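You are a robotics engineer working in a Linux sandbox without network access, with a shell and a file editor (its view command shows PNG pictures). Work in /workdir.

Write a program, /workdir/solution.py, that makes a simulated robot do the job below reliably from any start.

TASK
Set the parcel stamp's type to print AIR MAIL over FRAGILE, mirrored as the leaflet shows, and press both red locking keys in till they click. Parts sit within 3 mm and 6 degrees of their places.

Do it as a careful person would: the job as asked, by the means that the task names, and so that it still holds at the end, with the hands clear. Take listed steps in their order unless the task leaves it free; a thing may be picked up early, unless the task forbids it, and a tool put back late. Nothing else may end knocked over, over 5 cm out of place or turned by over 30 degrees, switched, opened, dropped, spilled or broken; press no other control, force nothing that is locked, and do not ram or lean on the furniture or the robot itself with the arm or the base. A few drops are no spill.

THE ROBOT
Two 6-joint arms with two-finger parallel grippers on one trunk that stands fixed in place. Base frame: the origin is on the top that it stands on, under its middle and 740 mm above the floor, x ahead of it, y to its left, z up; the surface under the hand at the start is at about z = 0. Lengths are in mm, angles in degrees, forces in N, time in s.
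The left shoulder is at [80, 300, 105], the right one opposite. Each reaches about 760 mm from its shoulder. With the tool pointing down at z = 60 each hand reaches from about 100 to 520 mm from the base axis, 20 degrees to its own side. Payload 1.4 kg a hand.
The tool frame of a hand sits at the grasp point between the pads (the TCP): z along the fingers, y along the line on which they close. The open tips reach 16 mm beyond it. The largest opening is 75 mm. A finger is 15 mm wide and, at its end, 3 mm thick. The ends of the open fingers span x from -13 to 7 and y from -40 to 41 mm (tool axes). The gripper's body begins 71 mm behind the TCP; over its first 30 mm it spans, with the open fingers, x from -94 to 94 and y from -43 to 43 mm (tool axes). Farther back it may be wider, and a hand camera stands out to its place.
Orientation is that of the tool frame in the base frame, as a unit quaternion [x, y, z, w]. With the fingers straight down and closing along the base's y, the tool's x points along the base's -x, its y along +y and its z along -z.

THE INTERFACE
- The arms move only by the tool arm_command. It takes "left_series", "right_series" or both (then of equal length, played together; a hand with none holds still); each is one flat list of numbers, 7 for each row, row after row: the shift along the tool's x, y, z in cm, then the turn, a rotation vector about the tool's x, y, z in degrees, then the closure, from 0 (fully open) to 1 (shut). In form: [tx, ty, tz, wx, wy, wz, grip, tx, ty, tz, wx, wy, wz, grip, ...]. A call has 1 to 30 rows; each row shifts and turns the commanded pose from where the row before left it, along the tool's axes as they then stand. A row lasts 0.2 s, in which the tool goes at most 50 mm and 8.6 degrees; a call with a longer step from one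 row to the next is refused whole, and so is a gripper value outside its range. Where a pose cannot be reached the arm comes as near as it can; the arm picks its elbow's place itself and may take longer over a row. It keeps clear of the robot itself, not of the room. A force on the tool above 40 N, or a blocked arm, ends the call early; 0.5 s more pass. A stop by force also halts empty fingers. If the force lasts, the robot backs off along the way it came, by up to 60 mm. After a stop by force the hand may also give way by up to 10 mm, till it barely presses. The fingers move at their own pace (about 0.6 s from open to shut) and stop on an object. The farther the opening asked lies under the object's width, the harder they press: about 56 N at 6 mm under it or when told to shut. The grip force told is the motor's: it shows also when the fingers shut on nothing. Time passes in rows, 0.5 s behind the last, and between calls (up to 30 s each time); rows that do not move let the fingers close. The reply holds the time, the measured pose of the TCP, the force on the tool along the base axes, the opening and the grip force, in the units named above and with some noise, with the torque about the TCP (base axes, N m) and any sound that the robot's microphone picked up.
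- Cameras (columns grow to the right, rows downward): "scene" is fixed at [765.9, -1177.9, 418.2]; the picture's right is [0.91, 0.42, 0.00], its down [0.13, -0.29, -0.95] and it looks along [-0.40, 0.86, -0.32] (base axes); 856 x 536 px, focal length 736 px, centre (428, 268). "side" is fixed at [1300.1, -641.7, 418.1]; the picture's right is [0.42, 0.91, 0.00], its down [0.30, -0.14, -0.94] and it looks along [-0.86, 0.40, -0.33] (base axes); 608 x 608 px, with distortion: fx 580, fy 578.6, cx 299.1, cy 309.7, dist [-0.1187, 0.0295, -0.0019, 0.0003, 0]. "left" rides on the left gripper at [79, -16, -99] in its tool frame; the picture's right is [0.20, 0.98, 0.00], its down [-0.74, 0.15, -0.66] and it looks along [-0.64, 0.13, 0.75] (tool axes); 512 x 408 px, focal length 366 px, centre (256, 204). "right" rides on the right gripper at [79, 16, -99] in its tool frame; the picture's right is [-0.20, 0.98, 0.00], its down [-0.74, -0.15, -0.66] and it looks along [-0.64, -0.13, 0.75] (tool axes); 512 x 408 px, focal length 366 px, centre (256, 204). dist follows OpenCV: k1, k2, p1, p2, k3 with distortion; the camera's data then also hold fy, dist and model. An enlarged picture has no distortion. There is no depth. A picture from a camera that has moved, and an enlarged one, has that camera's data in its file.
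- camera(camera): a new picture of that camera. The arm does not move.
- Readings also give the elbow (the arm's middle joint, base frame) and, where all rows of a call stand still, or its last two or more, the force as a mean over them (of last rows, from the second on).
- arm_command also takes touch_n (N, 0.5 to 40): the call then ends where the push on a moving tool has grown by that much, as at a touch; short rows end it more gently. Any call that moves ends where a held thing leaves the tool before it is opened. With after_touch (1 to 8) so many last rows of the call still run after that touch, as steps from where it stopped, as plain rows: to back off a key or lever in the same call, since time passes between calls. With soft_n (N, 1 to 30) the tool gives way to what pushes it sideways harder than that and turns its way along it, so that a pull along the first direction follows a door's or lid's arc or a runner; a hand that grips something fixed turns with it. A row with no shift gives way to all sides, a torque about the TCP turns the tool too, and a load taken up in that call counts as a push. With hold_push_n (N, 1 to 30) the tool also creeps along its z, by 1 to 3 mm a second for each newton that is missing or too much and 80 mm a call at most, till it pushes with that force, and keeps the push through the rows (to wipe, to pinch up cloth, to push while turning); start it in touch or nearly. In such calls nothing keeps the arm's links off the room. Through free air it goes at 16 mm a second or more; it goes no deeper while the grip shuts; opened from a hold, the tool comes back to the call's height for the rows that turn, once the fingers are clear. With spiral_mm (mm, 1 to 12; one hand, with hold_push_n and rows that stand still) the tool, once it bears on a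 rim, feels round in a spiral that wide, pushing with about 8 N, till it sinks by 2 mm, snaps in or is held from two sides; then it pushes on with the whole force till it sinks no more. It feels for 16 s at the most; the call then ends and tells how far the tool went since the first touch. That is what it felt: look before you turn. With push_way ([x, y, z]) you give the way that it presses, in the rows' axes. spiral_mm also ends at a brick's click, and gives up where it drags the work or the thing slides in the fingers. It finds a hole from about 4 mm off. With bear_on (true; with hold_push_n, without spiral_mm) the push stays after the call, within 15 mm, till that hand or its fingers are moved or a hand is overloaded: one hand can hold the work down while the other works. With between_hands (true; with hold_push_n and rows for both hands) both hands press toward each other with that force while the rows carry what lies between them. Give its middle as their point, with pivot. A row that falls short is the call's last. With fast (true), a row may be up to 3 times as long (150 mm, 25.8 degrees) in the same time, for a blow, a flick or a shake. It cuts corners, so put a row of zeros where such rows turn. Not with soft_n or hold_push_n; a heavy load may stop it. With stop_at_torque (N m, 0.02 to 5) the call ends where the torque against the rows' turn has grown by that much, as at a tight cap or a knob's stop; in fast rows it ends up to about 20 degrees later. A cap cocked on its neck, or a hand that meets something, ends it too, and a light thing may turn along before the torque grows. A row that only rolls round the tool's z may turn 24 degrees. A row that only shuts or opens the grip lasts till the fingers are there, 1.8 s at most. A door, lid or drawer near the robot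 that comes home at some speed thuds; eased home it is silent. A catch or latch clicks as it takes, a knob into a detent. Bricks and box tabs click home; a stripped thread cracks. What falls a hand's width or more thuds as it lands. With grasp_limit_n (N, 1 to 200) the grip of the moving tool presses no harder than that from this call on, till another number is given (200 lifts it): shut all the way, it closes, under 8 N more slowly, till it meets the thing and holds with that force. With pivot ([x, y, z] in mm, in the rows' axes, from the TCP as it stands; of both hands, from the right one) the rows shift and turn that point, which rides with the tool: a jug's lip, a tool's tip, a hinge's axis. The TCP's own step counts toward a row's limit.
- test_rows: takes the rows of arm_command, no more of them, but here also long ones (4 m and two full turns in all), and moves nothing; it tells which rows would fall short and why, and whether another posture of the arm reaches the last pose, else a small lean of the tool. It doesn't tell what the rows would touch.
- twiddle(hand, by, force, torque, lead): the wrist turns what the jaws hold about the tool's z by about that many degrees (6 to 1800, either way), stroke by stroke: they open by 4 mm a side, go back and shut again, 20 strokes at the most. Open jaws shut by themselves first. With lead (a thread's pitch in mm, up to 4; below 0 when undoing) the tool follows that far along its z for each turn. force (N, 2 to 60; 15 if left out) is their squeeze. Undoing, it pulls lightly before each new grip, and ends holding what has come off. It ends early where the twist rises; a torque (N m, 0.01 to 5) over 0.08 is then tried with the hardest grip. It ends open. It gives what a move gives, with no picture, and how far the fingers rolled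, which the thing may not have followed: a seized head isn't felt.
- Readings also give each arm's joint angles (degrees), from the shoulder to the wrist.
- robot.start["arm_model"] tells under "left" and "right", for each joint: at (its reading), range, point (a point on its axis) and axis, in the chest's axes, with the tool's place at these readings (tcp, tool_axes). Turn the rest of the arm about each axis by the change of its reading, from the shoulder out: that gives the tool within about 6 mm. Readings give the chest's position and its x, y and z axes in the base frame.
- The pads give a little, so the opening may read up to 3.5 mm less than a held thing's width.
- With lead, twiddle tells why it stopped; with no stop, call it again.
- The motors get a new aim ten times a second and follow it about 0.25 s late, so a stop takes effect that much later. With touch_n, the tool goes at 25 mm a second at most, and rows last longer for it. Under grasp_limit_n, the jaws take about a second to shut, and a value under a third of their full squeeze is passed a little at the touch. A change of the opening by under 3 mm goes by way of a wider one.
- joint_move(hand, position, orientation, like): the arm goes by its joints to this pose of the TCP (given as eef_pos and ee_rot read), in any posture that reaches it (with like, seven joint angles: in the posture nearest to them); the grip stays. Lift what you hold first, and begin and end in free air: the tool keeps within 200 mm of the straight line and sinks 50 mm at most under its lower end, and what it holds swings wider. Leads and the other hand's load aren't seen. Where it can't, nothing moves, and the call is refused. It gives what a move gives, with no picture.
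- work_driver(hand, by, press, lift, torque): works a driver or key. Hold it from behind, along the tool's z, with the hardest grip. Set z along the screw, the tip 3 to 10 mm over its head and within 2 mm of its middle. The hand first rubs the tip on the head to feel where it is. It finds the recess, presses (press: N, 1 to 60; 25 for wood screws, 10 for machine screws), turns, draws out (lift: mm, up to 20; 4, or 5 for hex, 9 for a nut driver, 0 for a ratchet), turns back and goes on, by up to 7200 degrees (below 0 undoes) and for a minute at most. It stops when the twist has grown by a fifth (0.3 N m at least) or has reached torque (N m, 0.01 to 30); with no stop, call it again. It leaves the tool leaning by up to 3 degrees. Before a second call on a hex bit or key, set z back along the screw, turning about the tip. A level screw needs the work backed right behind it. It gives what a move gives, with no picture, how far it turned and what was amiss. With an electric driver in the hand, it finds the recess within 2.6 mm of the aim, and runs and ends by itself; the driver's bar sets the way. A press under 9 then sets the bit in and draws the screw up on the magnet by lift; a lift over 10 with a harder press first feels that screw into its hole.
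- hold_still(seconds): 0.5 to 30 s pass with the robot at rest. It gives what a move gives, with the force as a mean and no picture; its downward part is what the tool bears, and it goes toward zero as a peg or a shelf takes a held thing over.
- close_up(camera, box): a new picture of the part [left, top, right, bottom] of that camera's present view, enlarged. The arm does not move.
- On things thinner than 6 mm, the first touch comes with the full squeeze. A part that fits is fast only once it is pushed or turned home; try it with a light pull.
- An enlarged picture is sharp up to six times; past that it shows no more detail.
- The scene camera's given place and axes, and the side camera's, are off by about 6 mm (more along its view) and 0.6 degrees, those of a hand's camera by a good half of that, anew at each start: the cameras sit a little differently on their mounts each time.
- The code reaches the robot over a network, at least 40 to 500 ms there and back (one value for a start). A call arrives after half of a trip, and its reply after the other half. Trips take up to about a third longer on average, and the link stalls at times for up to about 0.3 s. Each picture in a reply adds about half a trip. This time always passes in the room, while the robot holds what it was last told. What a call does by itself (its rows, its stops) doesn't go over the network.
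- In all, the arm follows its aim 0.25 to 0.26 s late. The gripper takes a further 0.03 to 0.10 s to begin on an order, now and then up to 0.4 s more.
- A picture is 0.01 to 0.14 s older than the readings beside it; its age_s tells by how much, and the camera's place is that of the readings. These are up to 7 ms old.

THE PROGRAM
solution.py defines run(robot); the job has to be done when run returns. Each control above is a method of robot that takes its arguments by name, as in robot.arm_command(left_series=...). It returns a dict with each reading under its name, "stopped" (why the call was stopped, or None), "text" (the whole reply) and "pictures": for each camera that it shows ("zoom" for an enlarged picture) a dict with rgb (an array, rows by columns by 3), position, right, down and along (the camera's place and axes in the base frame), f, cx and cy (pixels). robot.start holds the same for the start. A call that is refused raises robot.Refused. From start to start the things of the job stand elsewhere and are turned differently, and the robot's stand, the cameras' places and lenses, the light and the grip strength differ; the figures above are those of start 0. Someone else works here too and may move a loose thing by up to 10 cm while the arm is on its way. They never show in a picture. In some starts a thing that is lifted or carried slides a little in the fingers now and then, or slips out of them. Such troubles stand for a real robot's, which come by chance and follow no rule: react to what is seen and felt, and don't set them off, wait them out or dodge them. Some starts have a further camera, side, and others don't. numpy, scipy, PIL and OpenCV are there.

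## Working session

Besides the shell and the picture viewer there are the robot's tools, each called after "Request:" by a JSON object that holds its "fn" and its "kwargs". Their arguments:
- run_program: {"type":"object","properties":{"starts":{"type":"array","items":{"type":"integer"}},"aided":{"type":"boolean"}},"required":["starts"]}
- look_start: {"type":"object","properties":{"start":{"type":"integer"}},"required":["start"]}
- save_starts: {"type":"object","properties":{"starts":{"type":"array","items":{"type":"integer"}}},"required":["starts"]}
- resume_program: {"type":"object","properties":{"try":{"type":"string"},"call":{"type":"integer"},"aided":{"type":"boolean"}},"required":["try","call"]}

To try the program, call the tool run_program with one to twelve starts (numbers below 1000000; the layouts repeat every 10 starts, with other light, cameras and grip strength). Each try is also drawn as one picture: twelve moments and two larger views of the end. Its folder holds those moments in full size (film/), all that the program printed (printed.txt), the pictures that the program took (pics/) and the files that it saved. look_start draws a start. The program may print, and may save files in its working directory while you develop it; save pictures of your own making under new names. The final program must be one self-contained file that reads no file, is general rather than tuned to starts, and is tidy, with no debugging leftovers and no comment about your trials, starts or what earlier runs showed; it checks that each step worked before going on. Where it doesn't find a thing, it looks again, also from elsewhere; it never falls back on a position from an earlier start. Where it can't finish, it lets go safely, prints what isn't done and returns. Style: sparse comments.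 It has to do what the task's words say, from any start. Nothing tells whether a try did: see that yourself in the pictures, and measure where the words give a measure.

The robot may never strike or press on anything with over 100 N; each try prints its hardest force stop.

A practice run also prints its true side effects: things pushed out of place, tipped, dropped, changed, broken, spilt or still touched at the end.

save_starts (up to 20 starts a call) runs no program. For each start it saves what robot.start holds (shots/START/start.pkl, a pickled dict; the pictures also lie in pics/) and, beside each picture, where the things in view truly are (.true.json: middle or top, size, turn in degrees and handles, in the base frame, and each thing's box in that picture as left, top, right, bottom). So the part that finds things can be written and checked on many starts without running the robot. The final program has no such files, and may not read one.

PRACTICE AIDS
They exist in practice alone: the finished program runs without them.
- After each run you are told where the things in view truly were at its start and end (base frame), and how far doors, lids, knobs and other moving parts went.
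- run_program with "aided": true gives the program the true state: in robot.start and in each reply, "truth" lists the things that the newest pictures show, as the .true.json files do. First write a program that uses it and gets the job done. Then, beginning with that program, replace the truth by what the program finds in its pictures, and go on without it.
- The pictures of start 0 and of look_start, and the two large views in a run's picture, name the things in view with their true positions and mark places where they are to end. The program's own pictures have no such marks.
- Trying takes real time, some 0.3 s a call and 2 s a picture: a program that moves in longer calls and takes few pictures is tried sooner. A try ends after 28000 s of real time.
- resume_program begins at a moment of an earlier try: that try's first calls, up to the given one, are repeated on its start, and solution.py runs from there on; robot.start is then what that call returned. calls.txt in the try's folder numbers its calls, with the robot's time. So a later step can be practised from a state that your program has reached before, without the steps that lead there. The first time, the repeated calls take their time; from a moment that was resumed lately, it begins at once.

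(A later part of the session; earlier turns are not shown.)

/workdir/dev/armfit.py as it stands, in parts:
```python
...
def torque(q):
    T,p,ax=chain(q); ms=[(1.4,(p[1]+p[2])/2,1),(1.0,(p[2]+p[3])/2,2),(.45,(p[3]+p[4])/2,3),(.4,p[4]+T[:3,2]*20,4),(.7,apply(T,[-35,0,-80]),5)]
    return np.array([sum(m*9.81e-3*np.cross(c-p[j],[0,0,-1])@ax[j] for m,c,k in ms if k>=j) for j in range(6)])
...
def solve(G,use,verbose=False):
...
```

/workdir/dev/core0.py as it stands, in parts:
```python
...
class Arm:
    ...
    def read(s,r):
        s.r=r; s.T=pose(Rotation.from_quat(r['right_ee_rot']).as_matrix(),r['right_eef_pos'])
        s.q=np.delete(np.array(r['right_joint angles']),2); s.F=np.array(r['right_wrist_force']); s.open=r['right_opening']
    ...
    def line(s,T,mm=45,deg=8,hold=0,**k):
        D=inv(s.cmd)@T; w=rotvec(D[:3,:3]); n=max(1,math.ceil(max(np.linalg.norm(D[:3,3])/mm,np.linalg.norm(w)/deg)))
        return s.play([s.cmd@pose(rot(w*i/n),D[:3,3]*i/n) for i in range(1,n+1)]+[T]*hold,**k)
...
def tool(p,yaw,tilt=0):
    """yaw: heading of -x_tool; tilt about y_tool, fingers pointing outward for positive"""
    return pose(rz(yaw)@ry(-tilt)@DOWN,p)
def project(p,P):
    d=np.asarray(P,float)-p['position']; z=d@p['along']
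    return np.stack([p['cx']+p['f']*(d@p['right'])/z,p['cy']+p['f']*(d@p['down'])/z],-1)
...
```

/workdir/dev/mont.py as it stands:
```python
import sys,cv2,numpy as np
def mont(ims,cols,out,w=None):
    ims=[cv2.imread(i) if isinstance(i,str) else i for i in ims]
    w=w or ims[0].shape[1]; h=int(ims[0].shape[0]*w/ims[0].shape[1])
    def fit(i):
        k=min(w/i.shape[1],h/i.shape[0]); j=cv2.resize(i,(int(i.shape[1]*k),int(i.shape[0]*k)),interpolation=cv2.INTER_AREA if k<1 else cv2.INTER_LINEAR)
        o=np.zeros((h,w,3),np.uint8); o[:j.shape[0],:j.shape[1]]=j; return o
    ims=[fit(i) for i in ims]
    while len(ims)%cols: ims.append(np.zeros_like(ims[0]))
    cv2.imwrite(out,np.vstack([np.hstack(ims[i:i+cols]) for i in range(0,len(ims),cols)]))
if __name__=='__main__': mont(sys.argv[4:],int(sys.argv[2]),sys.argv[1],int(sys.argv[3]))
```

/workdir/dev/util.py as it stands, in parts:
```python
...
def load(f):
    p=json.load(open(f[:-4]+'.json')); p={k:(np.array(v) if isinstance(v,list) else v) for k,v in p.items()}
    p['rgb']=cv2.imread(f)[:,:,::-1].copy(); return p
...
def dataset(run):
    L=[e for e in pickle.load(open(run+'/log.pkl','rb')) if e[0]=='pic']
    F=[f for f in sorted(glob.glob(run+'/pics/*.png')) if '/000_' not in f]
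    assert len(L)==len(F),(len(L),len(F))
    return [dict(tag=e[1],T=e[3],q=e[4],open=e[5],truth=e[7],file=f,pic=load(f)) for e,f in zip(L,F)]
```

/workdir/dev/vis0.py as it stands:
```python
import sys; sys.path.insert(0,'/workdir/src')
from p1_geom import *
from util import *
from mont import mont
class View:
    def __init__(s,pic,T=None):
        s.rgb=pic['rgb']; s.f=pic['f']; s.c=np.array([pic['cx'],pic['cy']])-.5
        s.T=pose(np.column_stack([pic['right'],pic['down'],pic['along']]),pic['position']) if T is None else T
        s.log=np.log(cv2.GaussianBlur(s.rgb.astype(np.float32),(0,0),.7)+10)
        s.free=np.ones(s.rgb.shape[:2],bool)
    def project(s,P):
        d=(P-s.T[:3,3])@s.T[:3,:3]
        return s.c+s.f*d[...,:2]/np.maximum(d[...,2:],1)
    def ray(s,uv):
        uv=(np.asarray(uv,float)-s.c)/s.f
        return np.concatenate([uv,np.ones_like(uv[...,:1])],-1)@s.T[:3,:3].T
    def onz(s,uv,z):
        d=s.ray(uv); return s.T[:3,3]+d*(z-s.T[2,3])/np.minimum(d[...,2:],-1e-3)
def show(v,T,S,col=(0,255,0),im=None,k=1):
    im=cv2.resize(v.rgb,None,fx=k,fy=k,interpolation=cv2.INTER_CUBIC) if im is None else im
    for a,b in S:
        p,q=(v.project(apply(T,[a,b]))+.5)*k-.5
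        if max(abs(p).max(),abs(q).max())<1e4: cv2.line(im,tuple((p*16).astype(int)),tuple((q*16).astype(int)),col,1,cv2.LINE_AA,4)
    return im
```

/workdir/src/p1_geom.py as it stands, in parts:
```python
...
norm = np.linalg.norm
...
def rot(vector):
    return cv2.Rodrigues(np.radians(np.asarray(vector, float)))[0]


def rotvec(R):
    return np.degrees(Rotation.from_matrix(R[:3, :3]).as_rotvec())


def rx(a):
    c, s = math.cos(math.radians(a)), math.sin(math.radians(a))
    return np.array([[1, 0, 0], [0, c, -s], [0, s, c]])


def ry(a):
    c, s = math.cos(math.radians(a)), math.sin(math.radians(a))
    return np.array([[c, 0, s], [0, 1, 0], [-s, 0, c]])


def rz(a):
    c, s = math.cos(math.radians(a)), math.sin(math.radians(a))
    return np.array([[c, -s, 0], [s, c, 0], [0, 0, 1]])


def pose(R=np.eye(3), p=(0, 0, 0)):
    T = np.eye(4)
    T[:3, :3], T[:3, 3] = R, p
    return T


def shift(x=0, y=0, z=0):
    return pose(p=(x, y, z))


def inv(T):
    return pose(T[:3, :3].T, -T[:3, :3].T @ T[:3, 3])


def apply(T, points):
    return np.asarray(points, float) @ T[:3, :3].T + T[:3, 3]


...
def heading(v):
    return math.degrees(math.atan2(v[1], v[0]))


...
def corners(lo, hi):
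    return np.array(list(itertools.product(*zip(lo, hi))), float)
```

View /workdir/v/a.png

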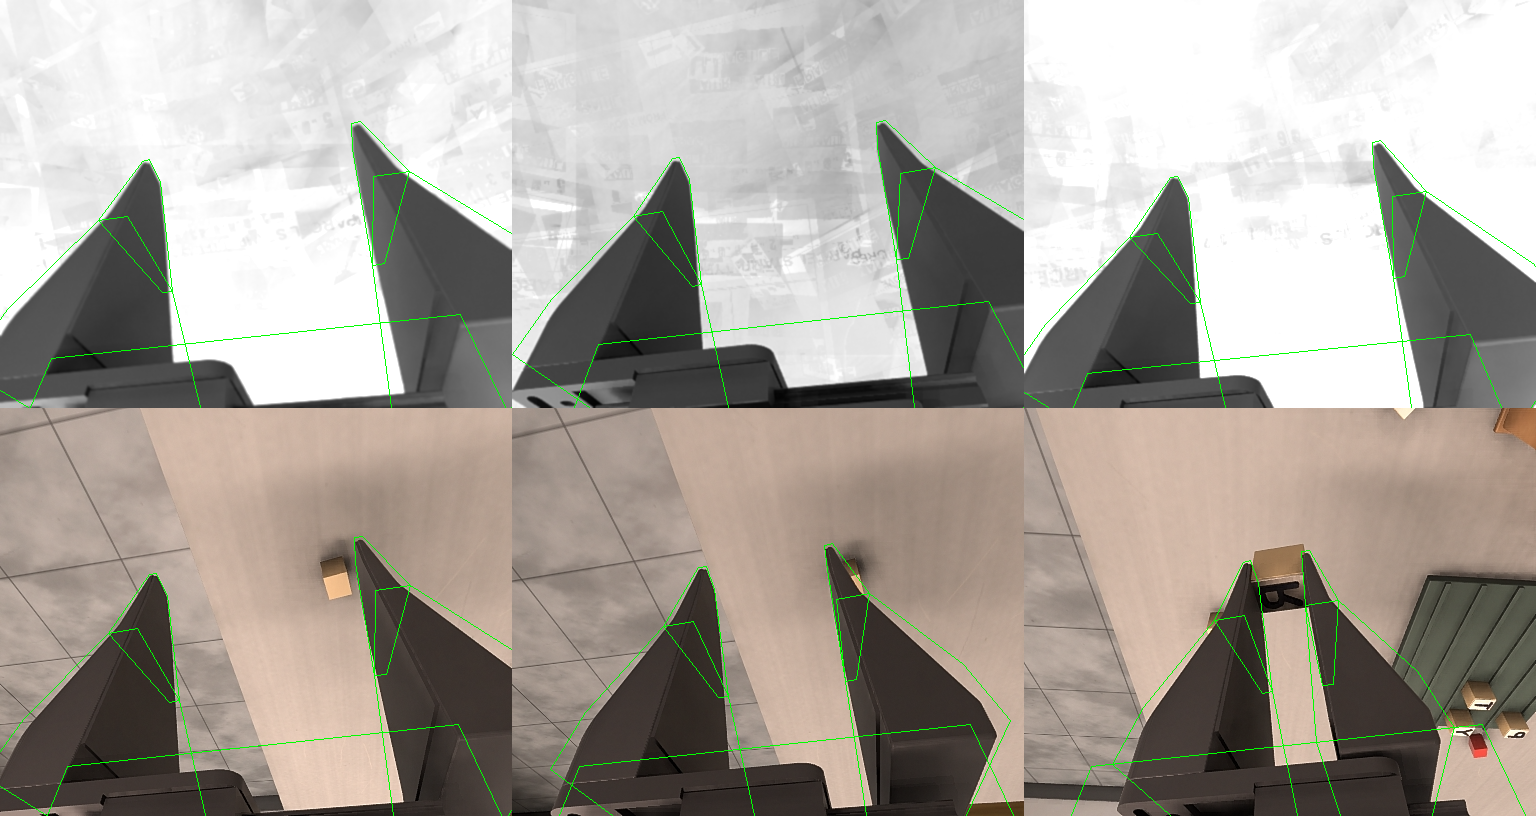

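```bash
cd /workdir/src; cat > p2_kin.py <<'E'


# ---------------------------------------------------------------- the right arm's build

BASE = np.array([60., -300, 105])
LOW = np.array([-148., -88, 2, -88, 2, -118])
HIGH = np.array([173., 118, 175, 88, 178, 118])
DOWN = np.diag([-1., 1, -1])
UPPER_ARM, FOREARM, WRIST_DROP = 264, np.array([245., 0, 60]), 74
WRIST_TO_TCP = np.array([44, 0, 166.3])
USUAL_GIVE = np.array([0, .02, .07, .65, 0, 0])  # degrees per N m
FULL_OPENING = 75


def chain(q):
    """The tool's pose, and a point on each joint's axis with that axis."""
    yaw = rz(q[0])
    shoulder = BASE + 20 * yaw[:, 0]
    elbow = shoulder + yaw @ ry(q[1])[:, 2] * UPPER_ARM
    knuckle = elbow + yaw @ ry(q[1] + q[2] - 90) @ FOREARM
    pitch = yaw @ ry(q[1] + q[2] + q[3] - 180)
    wrist = knuckle - WRIST_DROP * pitch[:, 2]
    R = pitch @ rx(90 - q[4]) @ rz(-q[5]) @ DOWN
    points = np.array([BASE, shoulder, elbow, knuckle, wrist, wrist])
    axes = np.array([yaw[:, 2], yaw[:, 1], yaw[:, 1], yaw[:, 1], -pitch[:, 0], R[:, 2]])
    return pose(R, wrist + R @ WRIST_TO_TCP), points, axes


def fk(q):
    return chain(q)[0]


def ik(T):
    """Joint angles for a pose; one out of reach gives angles out of range."""
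    wrist = T[:3, 3] - T[:3, :3] @ WRIST_TO_TCP - BASE
    q0 = heading(wrist)
    R = rz(-q0) @ T[:3, :3] @ DOWN
    pitch = math.atan2(R[0, 2], R[2, 2])
    r = math.hypot(*wrist[:2]) - 20 + WRIST_DROP * math.sin(pitch)
    z = wrist[2] + WRIST_DROP * math.cos(pitch)

    def angle(a, b, opposite):
        return math.degrees(math.acos(min(1, max(-1, (a * a + b * b - opposite ** 2) / (2 * a * b)))))

    span, forearm = math.hypot(r, z), math.hypot(*FOREARM)
    q1 = heading((z, r)) - angle(UPPER_ARM, span, forearm)
    q2 = 180 - angle(UPPER_ARM, forearm, span) + heading(FOREARM[::2])
    lean = math.degrees(math.asin(min(1, max(-1, R[1, 2]))))
    return np.array([q0, q1, q2, math.degrees(pitch) + 180 - q1 - q2, 90 + lean, -heading((R[1, 1], R[1, 0]))])


def weight_torques(q):
    T, points, axes = chain(q)
    middles = np.vstack([(points[1:4] + points[2:5]) / 2, apply(T, [[-44, 0, -146], [-35, 0, -80]])])
    weights = np.triu(np.tile([13.7, 9.8, 4.4, 3.9, 6.9], (6, 1)), -1)
    lever = (weights @ middles - weights.sum(1)[:, None] * points) / 1000
    return lever[:, 0] * axes[:, 1] - lever[:, 1] * axes[:, 0]


def polar(azimuth, radius, height, tilt=0, roll=0):
    """A tool pose about the arm's base; a positive tilt points the fingers outward."""
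    turn = rz(azimuth)
    return pose(turn @ ry(-tilt) @ DOWN @ rz(roll), turn[:, 0] * radius + (*BASE[:2], height))


def finger_hulls(opening):
    tip = [(7, 0, 16), (7, 3, 16), (-4, 0, 16), (-4, 3, 16), (7, 0, -15), (7, 9, -15), (-33, 0, -15), (-33, 4, -15)]
    root = [(7, 0, -15), (7, 9, -15), (-33, 0, -15), (7, 0, -60), (7, 24, -45), (7, 27, -60),
            (-52, 0, -35), (-52, 12, -35), (-94, 0, -51), (-94, 25, -60)]
    return [(np.array(hull) + (0, opening / 2, 0)) * (1, side, 1) for hull in (tip, root) for side in (-1, 1)]
E
cat > p3_view.py <<'E'


# ---------------------------------------------------------------- pictures and edge fitting

def camera_pose(picture):
    return pose(np.column_stack([picture[k] for k in ("right", "down", "along")]), picture["position"])


def sample(image, uv):
    flat = uv.reshape(-1, 2).astype(np.float32)
    grid = np.vstack([flat, np.zeros((-len(flat) % 1024, 2), np.float32)]).reshape(-1, 1024, 2)
    values = cv2.remap(image, grid, None, cv2.INTER_LINEAR).reshape(-1, *image.shape[2:])
    return values[:len(flat)].reshape(uv.shape[:-1] + image.shape[2:])


class View:
    """A picture of the hand's camera; T is the camera's pose and `free` marks what nothing known hides."""

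    def __init__(self, picture, opening):
        self.f, self.c = picture["f"], np.array([picture["cx"], picture["cy"]]) - .5
        self.told = self.T = camera_pose(picture)
        self.opening = opening
        self.log = np.log(cv2.GaussianBlur(picture["rgb"].astype(np.float32), (0, 0), .8) + 10)
        self.free = np.ones(self.log.shape[:2], np.uint8)

    @property
    def eye(self):
        return self.T[:3, 3]

    def project(self, points):
        d = (points - self.eye) @ self.T[:3, :3]
        return self.c + self.f * d[..., :2] / np.maximum(d[..., 2:], 1)

    def on_level(self, uv, z):
        uv = (np.asarray(uv, float) - self.c) / self.f
        ray = np.concatenate([uv, np.ones_like(uv[..., :1])], -1) @ self.T[:3, :3].T
        return self.eye + ray * (z - self.eye[2]) / np.minimum(ray[..., 2:], -1e-3)

    def scale(self, point):
        """Pixels per mm at a point."""
        return self.f / max(1, (point - self.eye) @ self.T[:3, 2])

    def outline(self, points, grow=0):
        """The mask of the convex hull of some points, grown by so many pixels."""
        mask = np.zeros_like(self.free)
        depth = (points - self.eye) @ self.T[:3, 2] - 10
        ahead, behind = points[depth > 0], points[depth <= 0]
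        if len(ahead):
            share = (depth[depth > 0, None] / (depth[depth > 0, None] - depth[depth <= 0]))[..., None]
            cut = (ahead[:, None] + share * (behind - ahead[:, None])).reshape(-1, 3)
            hull = cv2.convexHull(self.project(np.vstack([ahead, cut])).round().astype(np.int32))
            cv2.fillPoly(mask, [hull], 1)
            if grow >= 1:
                cv2.polylines(mask, [hull], True, 1, int(2 * grow))
        return mask

    def hide(self, points, grow=0):
        self.free = self.free & (1 - self.outline(points, grow))

    def sees(self, points):
        return sample(self.free.astype(np.float32), self.project(points)) > .99

    def tint(self, white):
        """Redness, yellowness and brightness of each pixel, against the table's."""
        r, g, b = np.moveaxis(self.log - white, -1, 0)
        return r - g, g - b, g


def dots(edges, step):
    """Points along edges (start, end, way to the darker side if known), with their directions and dark sides."""
    span = edges[:, 1] - edges[:, 0]
    counts = np.maximum(1, np.round(norm(span, axis=1) / step)).astype(int)
    index = np.repeat(np.arange(len(edges)), counts)
    share = np.concatenate([(np.arange(n) + .5) / n for n in counts])
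    along = span / norm(span, axis=1, keepdims=True)
    return edges[index, 0] + share[:, None] * span[index], along[index], edges[index, 2]


def edge_normals(view, points, along, dark):
    uv = view.project(points)
    tangent = view.project(points + along) - uv
    normal = tangent[..., ::-1] * (1, -1) / (norm(tangent, axis=-1, keepdims=True) + 1e-9)
    return uv, normal, np.sign(((view.project(points + dark) - uv) * normal).sum(-1))


class EdgeMap:
    """How well a picture supports edges of given directions, within `slack` pixels."""

    def __init__(self, view, channel, slack, faint=.025):
        self.view = view
        gx, gy = (cv2.GaussianBlur(cv2.Sobel(channel, cv2.CV_32F, i, 1 - i) / 8, (0, 0), .7) for i in (1, 0))
        size = np.sqrt(gx ** 2 + gy ** 2 + faint ** 2)
        gx, gy = gx / size * view.free, gy / size * view.free
        kernel = np.ones((int(slack) | 1,) * 2, np.uint8)
        maps = [np.maximum(math.cos(a) * gx + math.sin(a) * gy, 0) ** 8 for a in np.arange(24) * math.pi / 12]
        self.maps = np.array([cv2.GaussianBlur(cv2.dilate(m, kernel), (0, 0), slack / 2) for m in maps])

    def support(self, points, along, dark):
        uv, normal, sign = edge_normals(self.view, points, along, dark)
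        way = np.round(np.arctan2(normal[..., 1], normal[..., 0]) * 12 / math.pi).astype(int) % 24
        last = np.array(self.view.free.shape[::-1]) - 1
        x, y = np.moveaxis(np.clip(uv.round(), 0, last).astype(int), -1, 0)
        seen = (self.view.free[y, x] > 0) & (x > 0) & (y > 0) & (x < last[0]) & (y < last[1])
        strength = np.maximum(self.maps[way, y, x] * (sign <= 0), self.maps[(way + 12) % 24, y, x] * (sign >= 0))
        return strength * seen, seen


def find_edges(view, points, along, dark, reach):
    """For each model point: the nearest good edge across it, its normal, its weight, and whether it is in sight."""
    uv, normal, sign = edge_normals(view, points, along, dark)
    steps = np.arange(-math.ceil(reach) - 1, math.ceil(reach) + 1.1, .5)
    tangent = normal[:, ::-1] * (-1, 1)
    strip = (uv[:, None, None] + steps[:, None, None] * normal[:, None, None]
             + np.linspace(-3, 3, 5)[:, None] * tangent[:, None, None])
    profile = sample(view.log, strip).mean(2)
    seen = sample(view.free.astype(np.float32), strip).min(2) > .99
    change = profile[:, 2:] - profile[:, :-2]
    size = norm(change, axis=2) * (seen[:, 2:] & seen[:, :-2])
    left, mid, right, steps = size[:, :-2], size[:, 1:-1], size[:, 2:], steps[2:-2]
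    peak = (mid >= left) & (mid > right) & (left * right > 0) & (change[:, 1:-1].sum(2) * sign[:, None] <= 0)
    best = (peak * mid / (mid + .1) * np.exp(-(steps / reach) ** 2)).argmax(1)
    left, mid, right, peak = (a[np.arange(len(best)), best] for a in (left, mid, right, peak))
    offset = steps[best] + peak * .25 * (right - left) / np.maximum(2 * mid - left - right, 1e-6)
    seen = seen[:, seen.shape[1] // 2]
    return uv + offset[:, None] * normal, normal, seen * peak * mid ** 2 / (mid ** 2 + .035 ** 2), seen


class Fit:
    """Moves a model's pose T until its edges lie on a picture's. `doubt` is how far T may be off (mm, degrees)."""

    def __init__(self, view, T, model, reaches, step, doubt, axes=np.eye(3), near=1.):
        self.view, prior = view, T
        frame = np.kron(np.eye(2), axes)
        stiffness = frame @ np.diag(1 / np.square(doubt)) @ frame.T
        for reach in reaches:
            local, along, dark = dots(model(apply(inv(T), view.eye)), step)
            found, normal, weight, seen = find_edges(view, apply(T, local), along @ T[:3, :3].T, dark @ T[:3, :3].T, reach)
            for _ in range(3):
                points = apply(T, local)
                uv = view.project(points)
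                miss = ((found - uv) * normal).sum(1)
                slope = np.stack([((view.project(points + e) - uv) * normal).sum(1) for e in np.eye(3) / 100], 1) * 100
                J = np.hstack([slope, np.radians(np.cross(points - T[:3, 3], slope))])
                trust = weight / (near ** 2 * (1 + (miss / (.3 * reach + .2)) ** 2) ** 2)
                self.information = J.T @ (J * trust[:, None])
                move = np.linalg.solve(self.information + stiffness, J.T @ (trust * miss) + stiffness @ twist(T, prior))
                T = pose(rot(move[3:]) @ T[:3, :3], T[:3, 3] + move[:3])
        self.T, self.along, self.seen = T, along, seen
        self.hits = weight * (abs(miss) < near)

    def quality(self, which=True):
        return (self.hits * which).sum() / max(1, (self.seen & which).sum())


def twist(A, B):
    return np.r_[B[:3, 3] - A[:3, 3], rotvec(B[:3, :3] @ A[:3, :3].T)]
E
cd ../dev; python3 - <<'E'
import sys; sys.path.insert(0,'../src')
ns={}; exec(open('../src/p1_geom.py').read()+open('../src/p2_kin.py').read(),ns)
import core0,numpy as np,time
from armfit import torque
rng=np.random.default_rng(0)
for i in range(3):
    q=rng.uniform([-60,0,40,-60,40,-100],[60,80,160,80,140,100]); T=ns['fk'](q)
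    print(abs(T-core0.fk(q)).max(),abs(ns['ik'](T)-q).max(),ns['weight_torques'](q),torque(q))
t=time.time()
for i in range(1000): ns['ik'](T)
print(time.time()-t);t=time.time()
for i in range(1000): ns['weight_torques'](q)
print(time.time()-t)
print(abs(ns['polar'](20,300,100,15)-core0.tool([60+300*np.cos(np.radians(20)),-300+300*np.sin(np.radians(20)),100],20,15)).max())
E
```

```text
1.1368683772161603e-13 8.526512829121202e-14 [ 0.    7.38  4.28  0.25  0.29 -0.01] [ 0.    7.38  4.29  0.25  0.29 -0.01]
5.684341886080802e-14 1.4210854715202004e-14 [ 0.    8.49  1.33 -1.22 -0.24 -0.05] [ 0.    8.5   1.33 -1.22 -0.23 -0.05]
1.7053025658242404e-13 1.4210854715202004e-14 [ 0.    6.43  6.04  1.5  -0.03 -0.01] [ 0.    6.43  6.04  1.5  -0.03 -0.01]
0.06320595741271973
0.21361279487609863
2.220446049250313e-16
```

```bash
cd /workdir/src; cat > p4_stamp.py <<'E'


# ---------------------------------------------------------------- the stamp and the leaflet

# The stamp's frame lies in the middle of its top: x along the rows, y toward the long row.
STAMP_TOP, STAMP_HALF = 76, (85.3, 40)
CHANNEL_DEPTH, CHANNEL_WIDTH = 8, 20.8
CHANNELS = ((20, 72.6), (-20, 64.4))  # middle line, half length
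STAMP_BOXES = (((-85.5, -40, -20), (85.5, 40, 0)), ((-99, -53, -STAMP_TOP), (99, 53, -10)))
LEAFLET_HALF, LEAFLET_HEIGHT, LEAFLET_LEAN = 210, 300, 60
UNKNOWN = (0, 0, 0)


def stamp_edges(eye):
    (length, width), edges = STAMP_HALF, []
    for s in (-1, 1):
        edges += [((-length, s * width, 0), (length, s * width, 0), UNKNOWN),
                  ((s * length, -width, 0), (s * length, width, 0), UNKNOWN)]
        for middle, half in CHANNELS:
            y = middle + s * CHANNEL_WIDTH / 2
            for a, b, inward in np.array([((-half, y, 0), (half, y, 0), (0, -s, 0)),
                                          ((s * half, middle - 9, 0), (s * half, middle + 9, 0), (-s, 0, 0))]):
                edges.append((a, b, inward))
                if (eye - a) @ inward > .25 * eye[2]:
                    trim, floor = 3 * (b - a) / norm(b - a), (0, 0, -CHANNEL_DEPTH)
                    edges.append((a + trim + floor, b - trim + floor, -inward))
    return np.array(edges, float)


def stamp_merit(fit):
    across = abs(fit.along[:, 1]) > .5
    return ((fit.hits - .4 * fit.seen) * (1 + 2 * across)).sum()


def fully_seen(fit):
    across = abs(fit.along[:, 1]) > .5
    return fit.quality() > .65 and fit.quality(across) > .7 and fit.seen.mean() > .6 and fit.seen[across].mean() > .5


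def wood_patch(view, white):
    """Pixels of the largest dark brown patch."""
    red, yellow, _ = view.tint(white)
    wood = ((red > .2) & (red < .9) & (yellow > 0) & (yellow < red)).astype(np.uint8) & view.free
    count, labels, stats, _ = cv2.connectedComponentsWithStats(cv2.morphologyEx(wood, cv2.MORPH_OPEN, np.ones((5, 5))))
    if count < 2:
        return np.zeros((0, 2), int)
    return np.argwhere(labels == 1 + stats[1:, cv2.CC_STAT_AREA].argmax())[:, ::-1]


def grain_heading(view, patch):
    """The heading of the edges in a patch on the stamp's top, modulo 90 degrees."""
    gx, gy = (cv2.Sobel(view.log[..., 1], cv2.CV_32F, i, 1 - i)[patch[:, 1], patch[:, 0]] for i in (1, 0))
    size = np.hypot(gx, gy) + 1e-6
    way = view.on_level(patch + np.c_[-gy, gx] / size[:, None], STAMP_TOP) - view.on_level(patch, STAMP_TOP)
    return np.degrees(np.angle(np.minimum(size, .5) ** 2 @ np.exp(4j * np.arctan2(way[:, 1], way[:, 0])))) / 4


def search_stamp(view, guesses, span):
    """The best fit of the empty stamp within `span` mm of some guessed poses."""
    support, tries = EdgeMap(view, view.log.sum(2) * .6, 5).support, []
    grid = np.array(list(itertools.product(np.arange(-span, span + 1, 3.5), np.arange(-span, span + 1, 3.), [0])))
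    for T in guesses:
        points, along, dark = (a @ T[:3, :3].T for a in dots(stamp_edges(apply(inv(T), view.eye)), 14))
        for farther in (.93, .965, 1, 1.035, 1.07):
            places = view.eye + (apply(T, grid) - view.eye) * farther
            strength, seen = support(places[:, None] + points, along, dark)
            score = (strength - .3 * seen).sum(1)
            tries.append((score.max(), pose(T[:3, :3], places[score.argmax()])))
    tries.sort(key=lambda t: -t[0])
    fits = [Fit(view, T, stamp_edges, (8, 6, 4, 3, 2, 2), 4, [30] * 3 + [10] * 3) for _, T in tries[:2 + len(guesses)]]
    return max(fits, key=stamp_merit)


def leaflet_corners():
    """In the frame at the middle of its lower edge, x along that edge and y away from the reader."""
    up = rx(LEAFLET_LEAN)[:, 1] * LEAFLET_HEIGHT
    return np.array([(s * LEAFLET_HALF, 0, 2) + h * up for s, h in ((-1, 0), (1, 0), (1, 1), (-1, 1))])


def search_leaflet(views, stamp):
    """The leaflet's pose and the share of its outline that the pictures confirm."""
    a, b, c, d = leaflet_corners()
    outline = np.array([(a, b, (0, -1, 0)), (b, c, (1, 0, 0)), (c, d, UNKNOWN), (d, a, (-1, 0, 0))], float)
    maps = [EdgeMap(view, view.log[..., 0], 5, .02) for view in views]

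    def rate(poses, edges):
        poses = np.array(poses)
        turned = [np.einsum("hij,nj->hni", poses[:, :3, :3], part) for part in dots(edges, 20)]
        turned[0] += poses[:, None, :3, 3]
        strength, seen = np.sum([m.support(*turned) for m in maps], 0).sum(2)
        return strength - .25 * seen, strength / np.maximum(seen, 30)

    ground = stamp @ shift(z=-STAMP_TOP)
    lines = [ground @ pose(rz(turn)) @ shift(y=depth) for turn in np.arange(-21, 22, 1.5) for depth in range(60, 450, 4)]
    score, _ = rate(lines, outline[:1])
    poses = [lines[i] @ shift(x) for i in np.argsort(-score)[:25] for x in range(-320, 321, 4)]
    score, _ = rate(poses, outline)
    poses = [poses[score.argmax()] @ pose(rz(turn), (x, y, 0))
             for turn in (-1, -.5, 0, .5, 1) for x in range(-6, 7, 2) for y in range(-4, 5, 2)]
    score, share = rate(poses, outline)
    return poses[score.argmax()], share[score.argmax()]


# ---------------------------------------------------------------- from the arm's readings to its true pose

def finger_tips(views):
    """Pixels of the two fingertips, from many pictures in which only the fingers stay dark; None if unclear."""
    lightest = np.exp(np.percentile([view.log[..., 0] for view in views], 85, axis=0))
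    dark = lightest < .6 * np.median(lightest[300:340, 100:150]) + .4 * np.median(lightest[:90])
    labels = cv2.connectedComponents(dark.astype(np.uint8))[1]
    tips = []
    for (left, right), root in (((110, 210), (320, 130)), ((320, 410), (300, 450))):
        rows, columns = np.nonzero(labels[:, left:right] == labels[root])
        if not dark[root] or not 100 < rows.min() < 210:
            return None
        top = rows <= rows.min() + 4
        tips.append((left + columns[top].mean(), rows[top].mean()))
    return np.array(tips)


class Calibration:
    """The joints' offsets and give, the camera's seat on the hand, and the stamp's place."""

    SPREAD = np.array([3] * 5 + [.05, .1, .2, .5] + [.35] * 3 + [2.5] * 3)

    def __init__(self, told_mount):
        self.told_mount = told_mount
        self.adopt(np.zeros(len(self.SPREAD)))

    def adopt(self, x):
        self.x = x
        self.offsets, self.give = np.r_[0, x[:5]], USUAL_GIVE + np.r_[0, x[5:9], 0]
        self.mount = self.told_mount @ pose(rot(x[9:12]), x[12:15])

    def error(self, q):
        return self.offsets + self.give * weight_torques(q)

    def true(self, told):
        q = ik(told)
        return fk(q + self.error(q))

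    def told_angles(self, q):
        return q - self.error(q - self.offsets)

    def camera(self, view):
        return self.true(view.told @ inv(self.told_mount)) @ self.mount

    def solve(self, fits, tips=None):
        """Adjusts itself to fits of the stamp from many postures; gives the stamp's pose and each fit's misfit."""
        floor = np.diag(np.square([.5] * 3 + [.15] * 3))
        weights = [np.linalg.inv(np.linalg.cholesky(np.linalg.inv(fit.information) / 4 + floor)) for fit in fits]
        angles = [ik(fit.view.told @ inv(self.told_mount)) for fit in fits]
        torques = [weight_torques(q) for q in angles]
        view = fits[0].view

        def stamp_of(x):
            return pose(rz(x[-1]), (x[-3], x[-2], STAMP_TOP))

        def misfits(x):
            self.adopt(x[:-3])
            misses = [weight @ twist(fit.T, fit.view.T @ inv(fk(q + self.offsets + self.give * torque) @ self.mount) @ stamp_of(x))
                      for fit, weight, q, torque in zip(fits, weights, angles, torques)]
            if tips is not None:
                points = [(5.2, side * (view.opening / 2 + 2), 15.3) for side in (-1, 1)]
                misses.append((view.project(apply(view.T @ inv(self.mount), points)) - tips).ravel() / .7)
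            return np.concatenate(misses + [x[:-3] / self.SPREAD])

        first = self.camera(view) @ inv(view.T) @ fits[0].T
        start = np.r_[self.x, first[:2, 3], heading(first[:, 0])]
        x = least_squares(misfits, start, loss="soft_l1", f_scale=2, max_nfev=30, diff_step=None, ftol=1e-4).x
        return stamp_of(x), norm(misfits(x)[:6 * len(fits)].reshape(-1, 6), axis=1)
E
cat > ../dev/lib.py <<'E'
import glob,pickle,json,sys,time,os
for _f in sorted(glob.glob('/workdir/src/p[0-9]*.py')): exec(compile(open(_f).read(),_f,'exec'))
from util import load,dataset
from mont import mont
np.set_printoptions(precision=2,suppress=True,linewidth=170)
def rgb(v): return np.clip(np.exp(v.log)-10,0,255).astype(np.uint8)
def show(v,T,S,col=(0,255,0),im=None,k=1):
    im=cv2.resize(rgb(v),None,fx=k,fy=k,interpolation=cv2.INTER_CUBIC) if im is None else im
    for a,b,*_ in S:
        P=apply(T,[a,b])
        if ((P-v.eye)@v.T[:3,2]).min()<10: continue
        p,q=(v.project(P)+.5)*k-.5
        if max(abs(p).max(),abs(q).max())<1e4: cv2.line(im,tuple((p*16).astype(int)),tuple((q*16).astype(int)),col,1,cv2.LINE_AA,4)
    return im
def box_lines(sz):
    h=np.array(sz)/2; S=[]
    for i in range(3):
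        for u in (-1,1):
            for v in (-1,1): S.append([np.roll([-1,u,v],i)*h,np.roll([1,u,v],i)*h])
    return np.array(S)
def out(ims,cols,w=None,name='a'): mont([np.ascontiguousarray(i[:,:,::-1]) for i in ims],cols,f'/workdir/v/{name}.png',w)
def mask_hand(v,cal,grow=4):
    T=v.T@inv(cal.mount)
    for h in finger_hulls(v.opening)+[corners((-94,-43,-84),(7,43,-64))]: v.hide(apply(T,h),grow)
E
cd ../dev; cat > t_cal.py <<'E'
from lib import *
R=pickle.load(open('/tmp/stampfits.pkl','rb'))
def job(s):
    D=[d for d in dataset(f'../runs/011_start{s}') if d['tag']!='fixed']; V=[View(d['pic'],d['open']) for d in D]
    cal=Calibration(inv(D[0]['T'])@V[0].told); t=time.time()
    for v in V: mask_hand(v,cal,12)
    white=np.median(np.vstack([v.log[v.free>0][::20] for v in V[:12]]),0)
    best=max(R[s],key=lambda r:r[2]['q']+r[2]['qx']); stamp=pose(rz(heading(best[1][:,0])),(*best[1][:2,3],76)); fits=[]
    for i in [best[0]]+[i for i in range(12,26) if i!=best[0]]:
        v=V[i]; v.T=cal.camera(v); f=search_stamp(v,[stamp],30 if len(fits)<4 else 10)
        if fully_seen(f): fits.append(f); stamp,m=cal.solve(fits)
    tips=finger_tips(V[12:]); stamp,m=cal.solve(fits,tips)
    txt=f'{s} {len(fits)} {stamp[:2,3]} {heading(stamp[:,0]):.1f} {cal.x} \n    {m} {tips.ravel()} {time.time()-t:.0f}s'
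    V=[View(d['pic'],d['open']) for d in D[:12]]
    for v in V:
        v.T=cal.camera(v); mask_hand(v,cal)
    t=time.time(); L,share=search_leaflet(V,stamp); txt+=f'\n    leaflet {apply(inv(stamp),L[:3,3])} {heading(L[:,0]):.1f} {share:.2f} {time.time()-t:.0f}s'
    print(txt,flush=True)
    return dict(V=V,stamp=stamp,L=L,white=white,cal=cal.x,truth=D[0]['truth'])
if __name__=='__main__':
    from multiprocessing import Pool
    cv2.setNumThreads(0)
    pickle.dump(dict(zip(range(10,20),Pool(2).map(job,range(10,20),1))),open('/tmp/cal.pkl','wb'))
E
export OMP_NUM_THREADS=1; time python3 t_cal.py
```

```text
10 9 [ 385.84 -254.4 ] -45.9 [-0.38 -0.02  0.06  1.24  0.41  0.   -0.01  0.04  0.1   0.25  0.2   0.08 -1.29 -1.09 -0.29] 
    [1.82 4.24 2.23 2.87 4.9  4.37 5.46 3.18 3.14] [154.08 175.54 361.76 139.57] 11s
    leaflet [-81.06 219.04 -76.  ] -50.4 0.70 4s
11 10 [ 396.72 -248.77] -44.6 [-0.21 -0.9  -2.23 -0.78 -0.06 -0.   -0.   -0.12  0.83 -0.31 -0.15  0.04  2.15  1.21  1.75] 
    [2.51 4.58 4.7  2.57 3.41 2.12 6.07 2.52 5.19 2.65] [145.69 165.49 357.52 127.45] 13s
    leaflet [  5.29 247.88 -76.  ] -35.1 0.68 4s
13 7 [ 308.27 -324.52] -46.0 [-0.25 -0.22  1.19  0.55 -1.7   0.01 -0.02  0.1  -0.04  0.03 -0.48 -0.36  0.29 -0.75 -0.8 ] 
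    [6.27 3.43 4.79 3.84 4.77 4.32 7.4 ] [156.88 173.36 365.3  136.38] 5s
    leaflet [ 99.31 242.18 -76.  ] -30.0 0.76 4s
12 11 [ 400.57 -254.12] -45.4 [-1.06  0.1  -4.12  0.34 -1.53  0.04 -0.04 -0.09  0.68 -0.46 -0.05  0.13 -2.04 -2.13  5.27] 
    [10.62  3.65  3.51  3.63  1.91  3.13  4.38  1.75  2.83  3.27  3.1 ] [155.05 173.4  373.14 135.49] 7s
    leaflet [ 59.64 214.51 -76.  ] -46.4 0.73 4s
14 10 [ 384.72 -248.47] -44.3 [-0.12 -0.07  0.12 -1.8  -4.03 -0.04 -0.01 -0.18  0.12 -0.13 -0.18  0.37 -4.18  4.6  -1.99] 
    [3.11 4.3  2.58 2.62 2.68 3.82 0.92 4.19 1.59 7.88] [163.67 164.26 369.74 125.71] 10s
    leaflet [-11.5  248.39 -76.  ] -45.3 0.74 8s
15 9 [ 381.51 -246.43] -44.8 [ 0.1  -0.35  1.12 -1.26  0.14 -0.04  0.01 -0.01  0.08  0.1  -0.03  0.3   2.39  1.38 -4.21] 
    [3.8  4.13 2.21 1.88 2.03 4.78 1.67 4.29 3.21] [147.6  171.31 349.34 134.47] 11s
    leaflet [-64.13 255.82 -76.  ] -48.8 0.71 7s
16 9 [ 391.58 -247.09] -45.0 [-0.48  0.12 -1.41 -1.49 -0.22 -0.01 -0.04 -0.1   0.67 -0.06  0.12 -0.05  1.36 -3.35 -2.23] 
    [1.9  4.52 2.57 2.5  3.17 4.52 1.7  3.44 9.62] [149.97 180.59 354.38 146.41] 16s
    leaflet [-35.76 195.   -76.  ] -37.0 0.73 7s
17 12 [ 310.29 -247.74] -45.0 [-0.65  0.23  0.47 -1.1  -0.7  -0.02  0.02  0.1   0.13 -0.29 -0.06  0.04 -0.35 -1.72  7.06] 
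    [6.86 2.84 3.26 2.84 3.1  2.64 4.15 2.27 3.6  4.46 3.4  3.71] [147.71 173.29 368.22 134.56] 16s
    leaflet [ 16.9  244.08 -76.  ] -40.5 0.72 8s
18 3 [ 234.83 -300.1 ] -89.1 [-1.25  0.47  1.63 -0.68 -1.14 -0.01 -0.   -0.04  0.95  0.25 -0.04 -0.01  0.11 -0.09 -1.59] 
    [3.02 4.59 5.29] [154.08 174.54 361.22 137.46] 9s
    leaflet [ 40.21 257.34 -76.  ] -108.6 0.63 7smultiprocessing.pool.RemoteTraceback: 
"""
Traceback (most recent call last):
  File "/workdir/dev/t_cal.py", line 12, in job
    tips=finger_tips(V[12:]); stamp,m=cal.solve(fits,tips)
                                      ~~~~~~~~~^^^^^^^^^^^
  File "/workdir/src/p4_stamp.py", line 154, in solve
    view = fits[0].view
           ~~~~^^^
IndexError: list index out of range
"""

The above exception was the direct cause of the following exception:

Traceback (most recent call last):
  File "/workdir/dev/t_cal.py", line 23, in <module>
    pickle.dump(dict(zip(range(10,20),Pool(2).map(job,range(10,20),1))),open('/tmp/cal.pkl','wb'))
                                      ~~~~~~~~~~~^^^^^^^^^^^^^^^^^^^^
IndexError: list index out of range

real	1m30.829s
user	2m3.485s
sys	0m17.188s
```

```bash
cd /workdir/dev; sed -i 's/np.arange(-21, 22, 1.5) for depth in range(60, 450, 4)/np.arange(-36, 37, 1.5) for depth in range(80, 420, 4)/' ../src/p4_stamp.py
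sed -i 's/if fully_seen(f): fits/if fully_seen(f) or (s>17 and f.quality()>.75 and f.seen.mean()>.4): fits/' t_cal.py; export OMP_NUM_THREADS=1; python3 t_cal.py | tail -6; python3 - <<'E'
from lib import *
C=pickle.load(open('/tmp/cal.pkl','rb')); ims=[]
for s,i in ((10,7),(10,6),(11,7),(12,7),(13,6),(13,7),(15,7),(16,2),(17,7),(18,7),(18,2),(19,7)):
    c=C[s]; v=c['V'][i]; K=leaflet_corners(); S=[(K[j]+(K[(j+1)%4]-K[j])*t,K[j]+(K[(j+1)%4]-K[j])*(t+.05)) for j in range(4) for t in np.arange(0,1,.1)]
    im=np.clip(rgb(v)*(150/np.exp(c['white'])),0,255).astype(np.uint8)
    show(v,c['L'],S,im=im)
    for t in c['truth']: show(v,pose(rz(t['yaw']),t['centre']),box_lines(t['size']),(255,0,255),im)
    ims.append(im)
out(ims,4,480)
E
```

```text
18 8 [ 229.9  -299.35] -90.8 [-1.27  0.57  2.02 -0.27  0.15 -0.02  0.03 -0.01  1.61  0.36 -0.07  0.07  0.03  0.22 -2.57] 
    [4.14 9.34 4.71 3.8  5.03 3.68 6.86 2.93] [154.08 174.54 361.22 137.46] 11s
    leaflet [ 37.26 257.07 -76.  ] -109.3 0.65 7s
19 4 [ 268.06 -200.72] -89.1 [ 1.66 -3.12 -2.72  1.14  0.82  0.02 -0.02 -0.04  0.65 -0.28  1.1   0.51 -5.74 -1.44  0.46] 
    [ 4.35  6.09 18.17  6.51] [157.58 174.58 366.77 137.35] 9s
    leaflet [-53.98 245.7  -76.  ] -82.6 0.63 7s
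```

View /workdir/v/a.png

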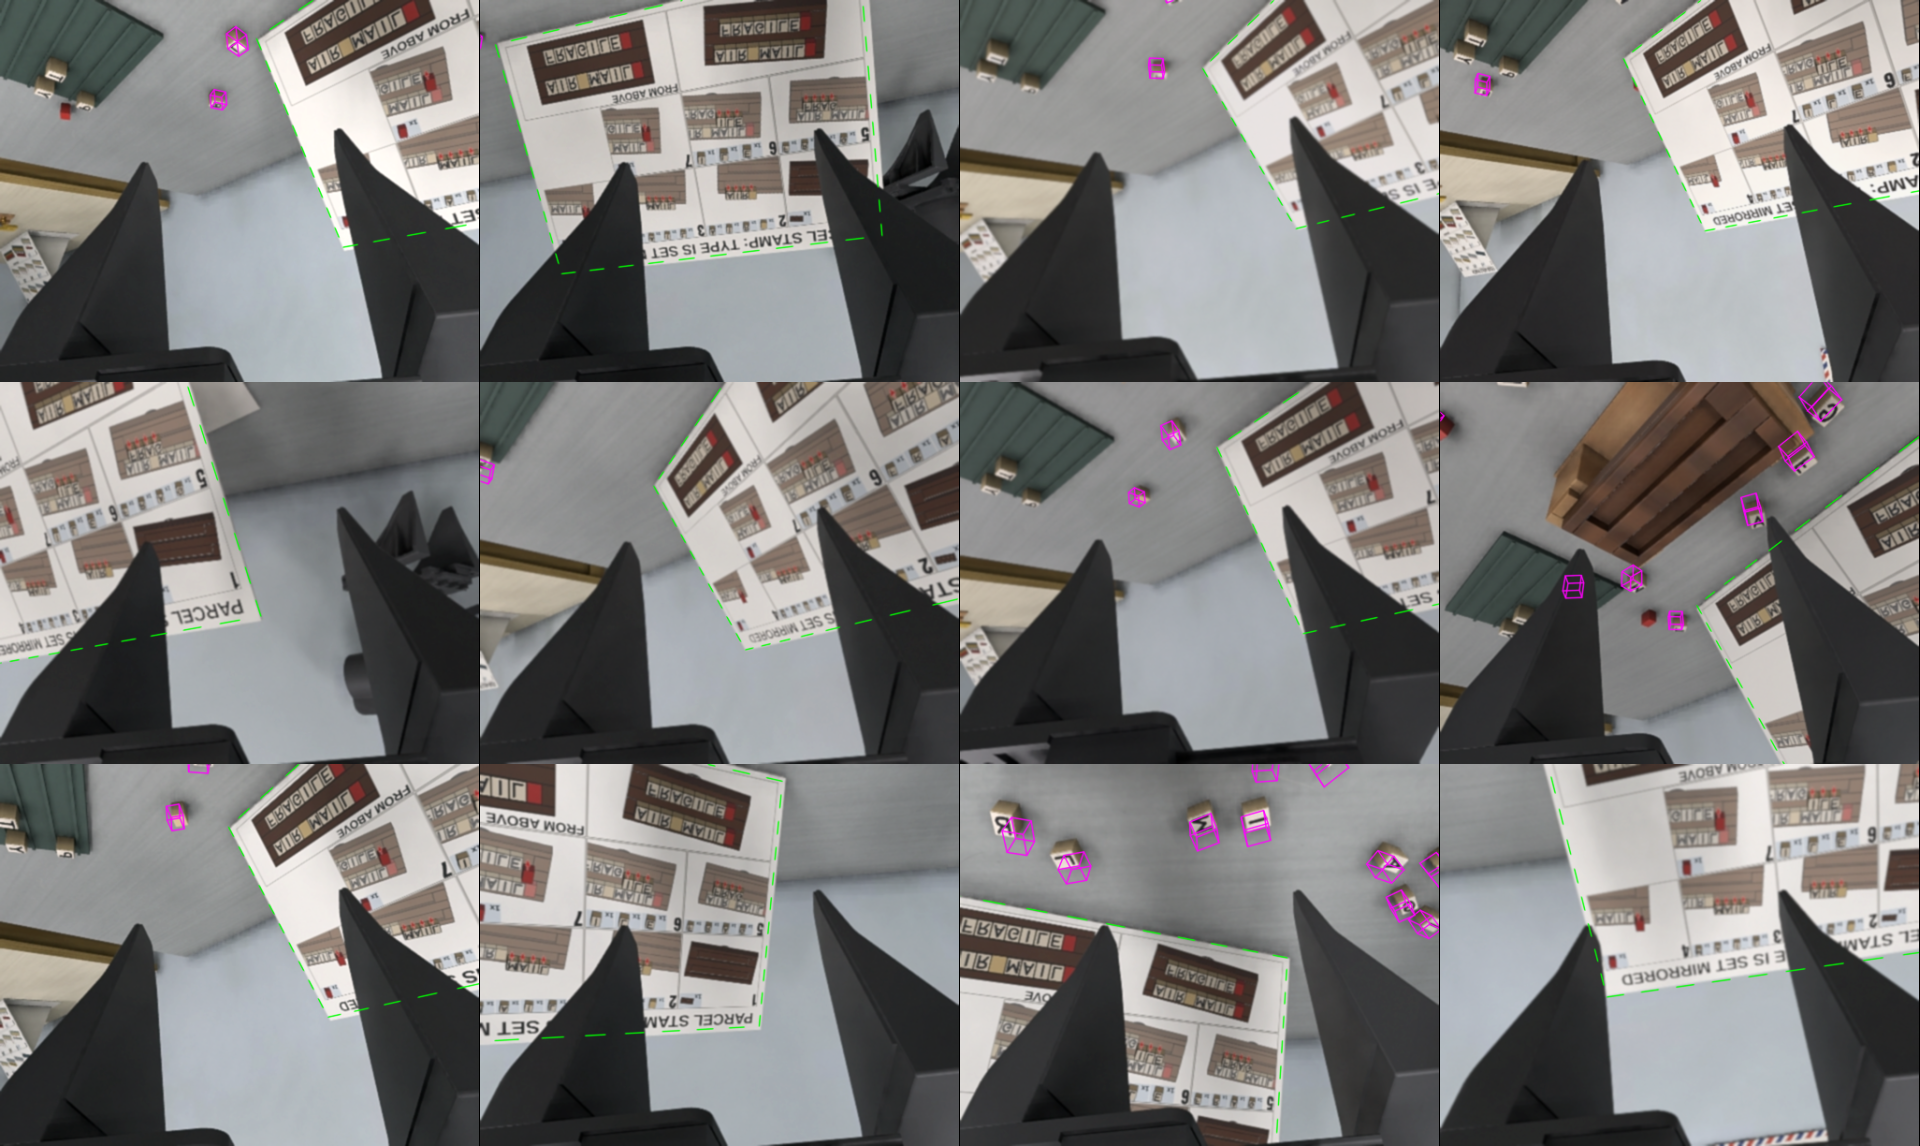

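```bash
cd /workdir/dev; python3 - <<'E'
from lib import *
C=pickle.load(open('/tmp/cal.pkl','rb')); ims=[]
for s,i in ((10,1),(11,8),(12,1),(13,9),(16,8),(17,4),(18,11),(14,5)):
    c=C[s]; v=c['V'][i]; r,y,l=v.tint(c['white'])
    im=np.clip(rgb(v)*(150/np.exp(c['white'])),0,255).astype(np.uint8)
    ch=np.zeros_like(im); 
    ch[y>.06]=(70,70,0); ch[y>.1]=(140,140,0); ch[y>.16]=(255,255,0); ch[r<-.06]=(0,80,0); ch[r<-.12]=(0,200,0); ch[r>.2]=(150,80,0); ch[r>.6]=(255,0,0); ch[v.free==0]=(0,0,80)
    ims+=[im,ch]
out(ims,4,480)
E
```

```text
(no output)
```

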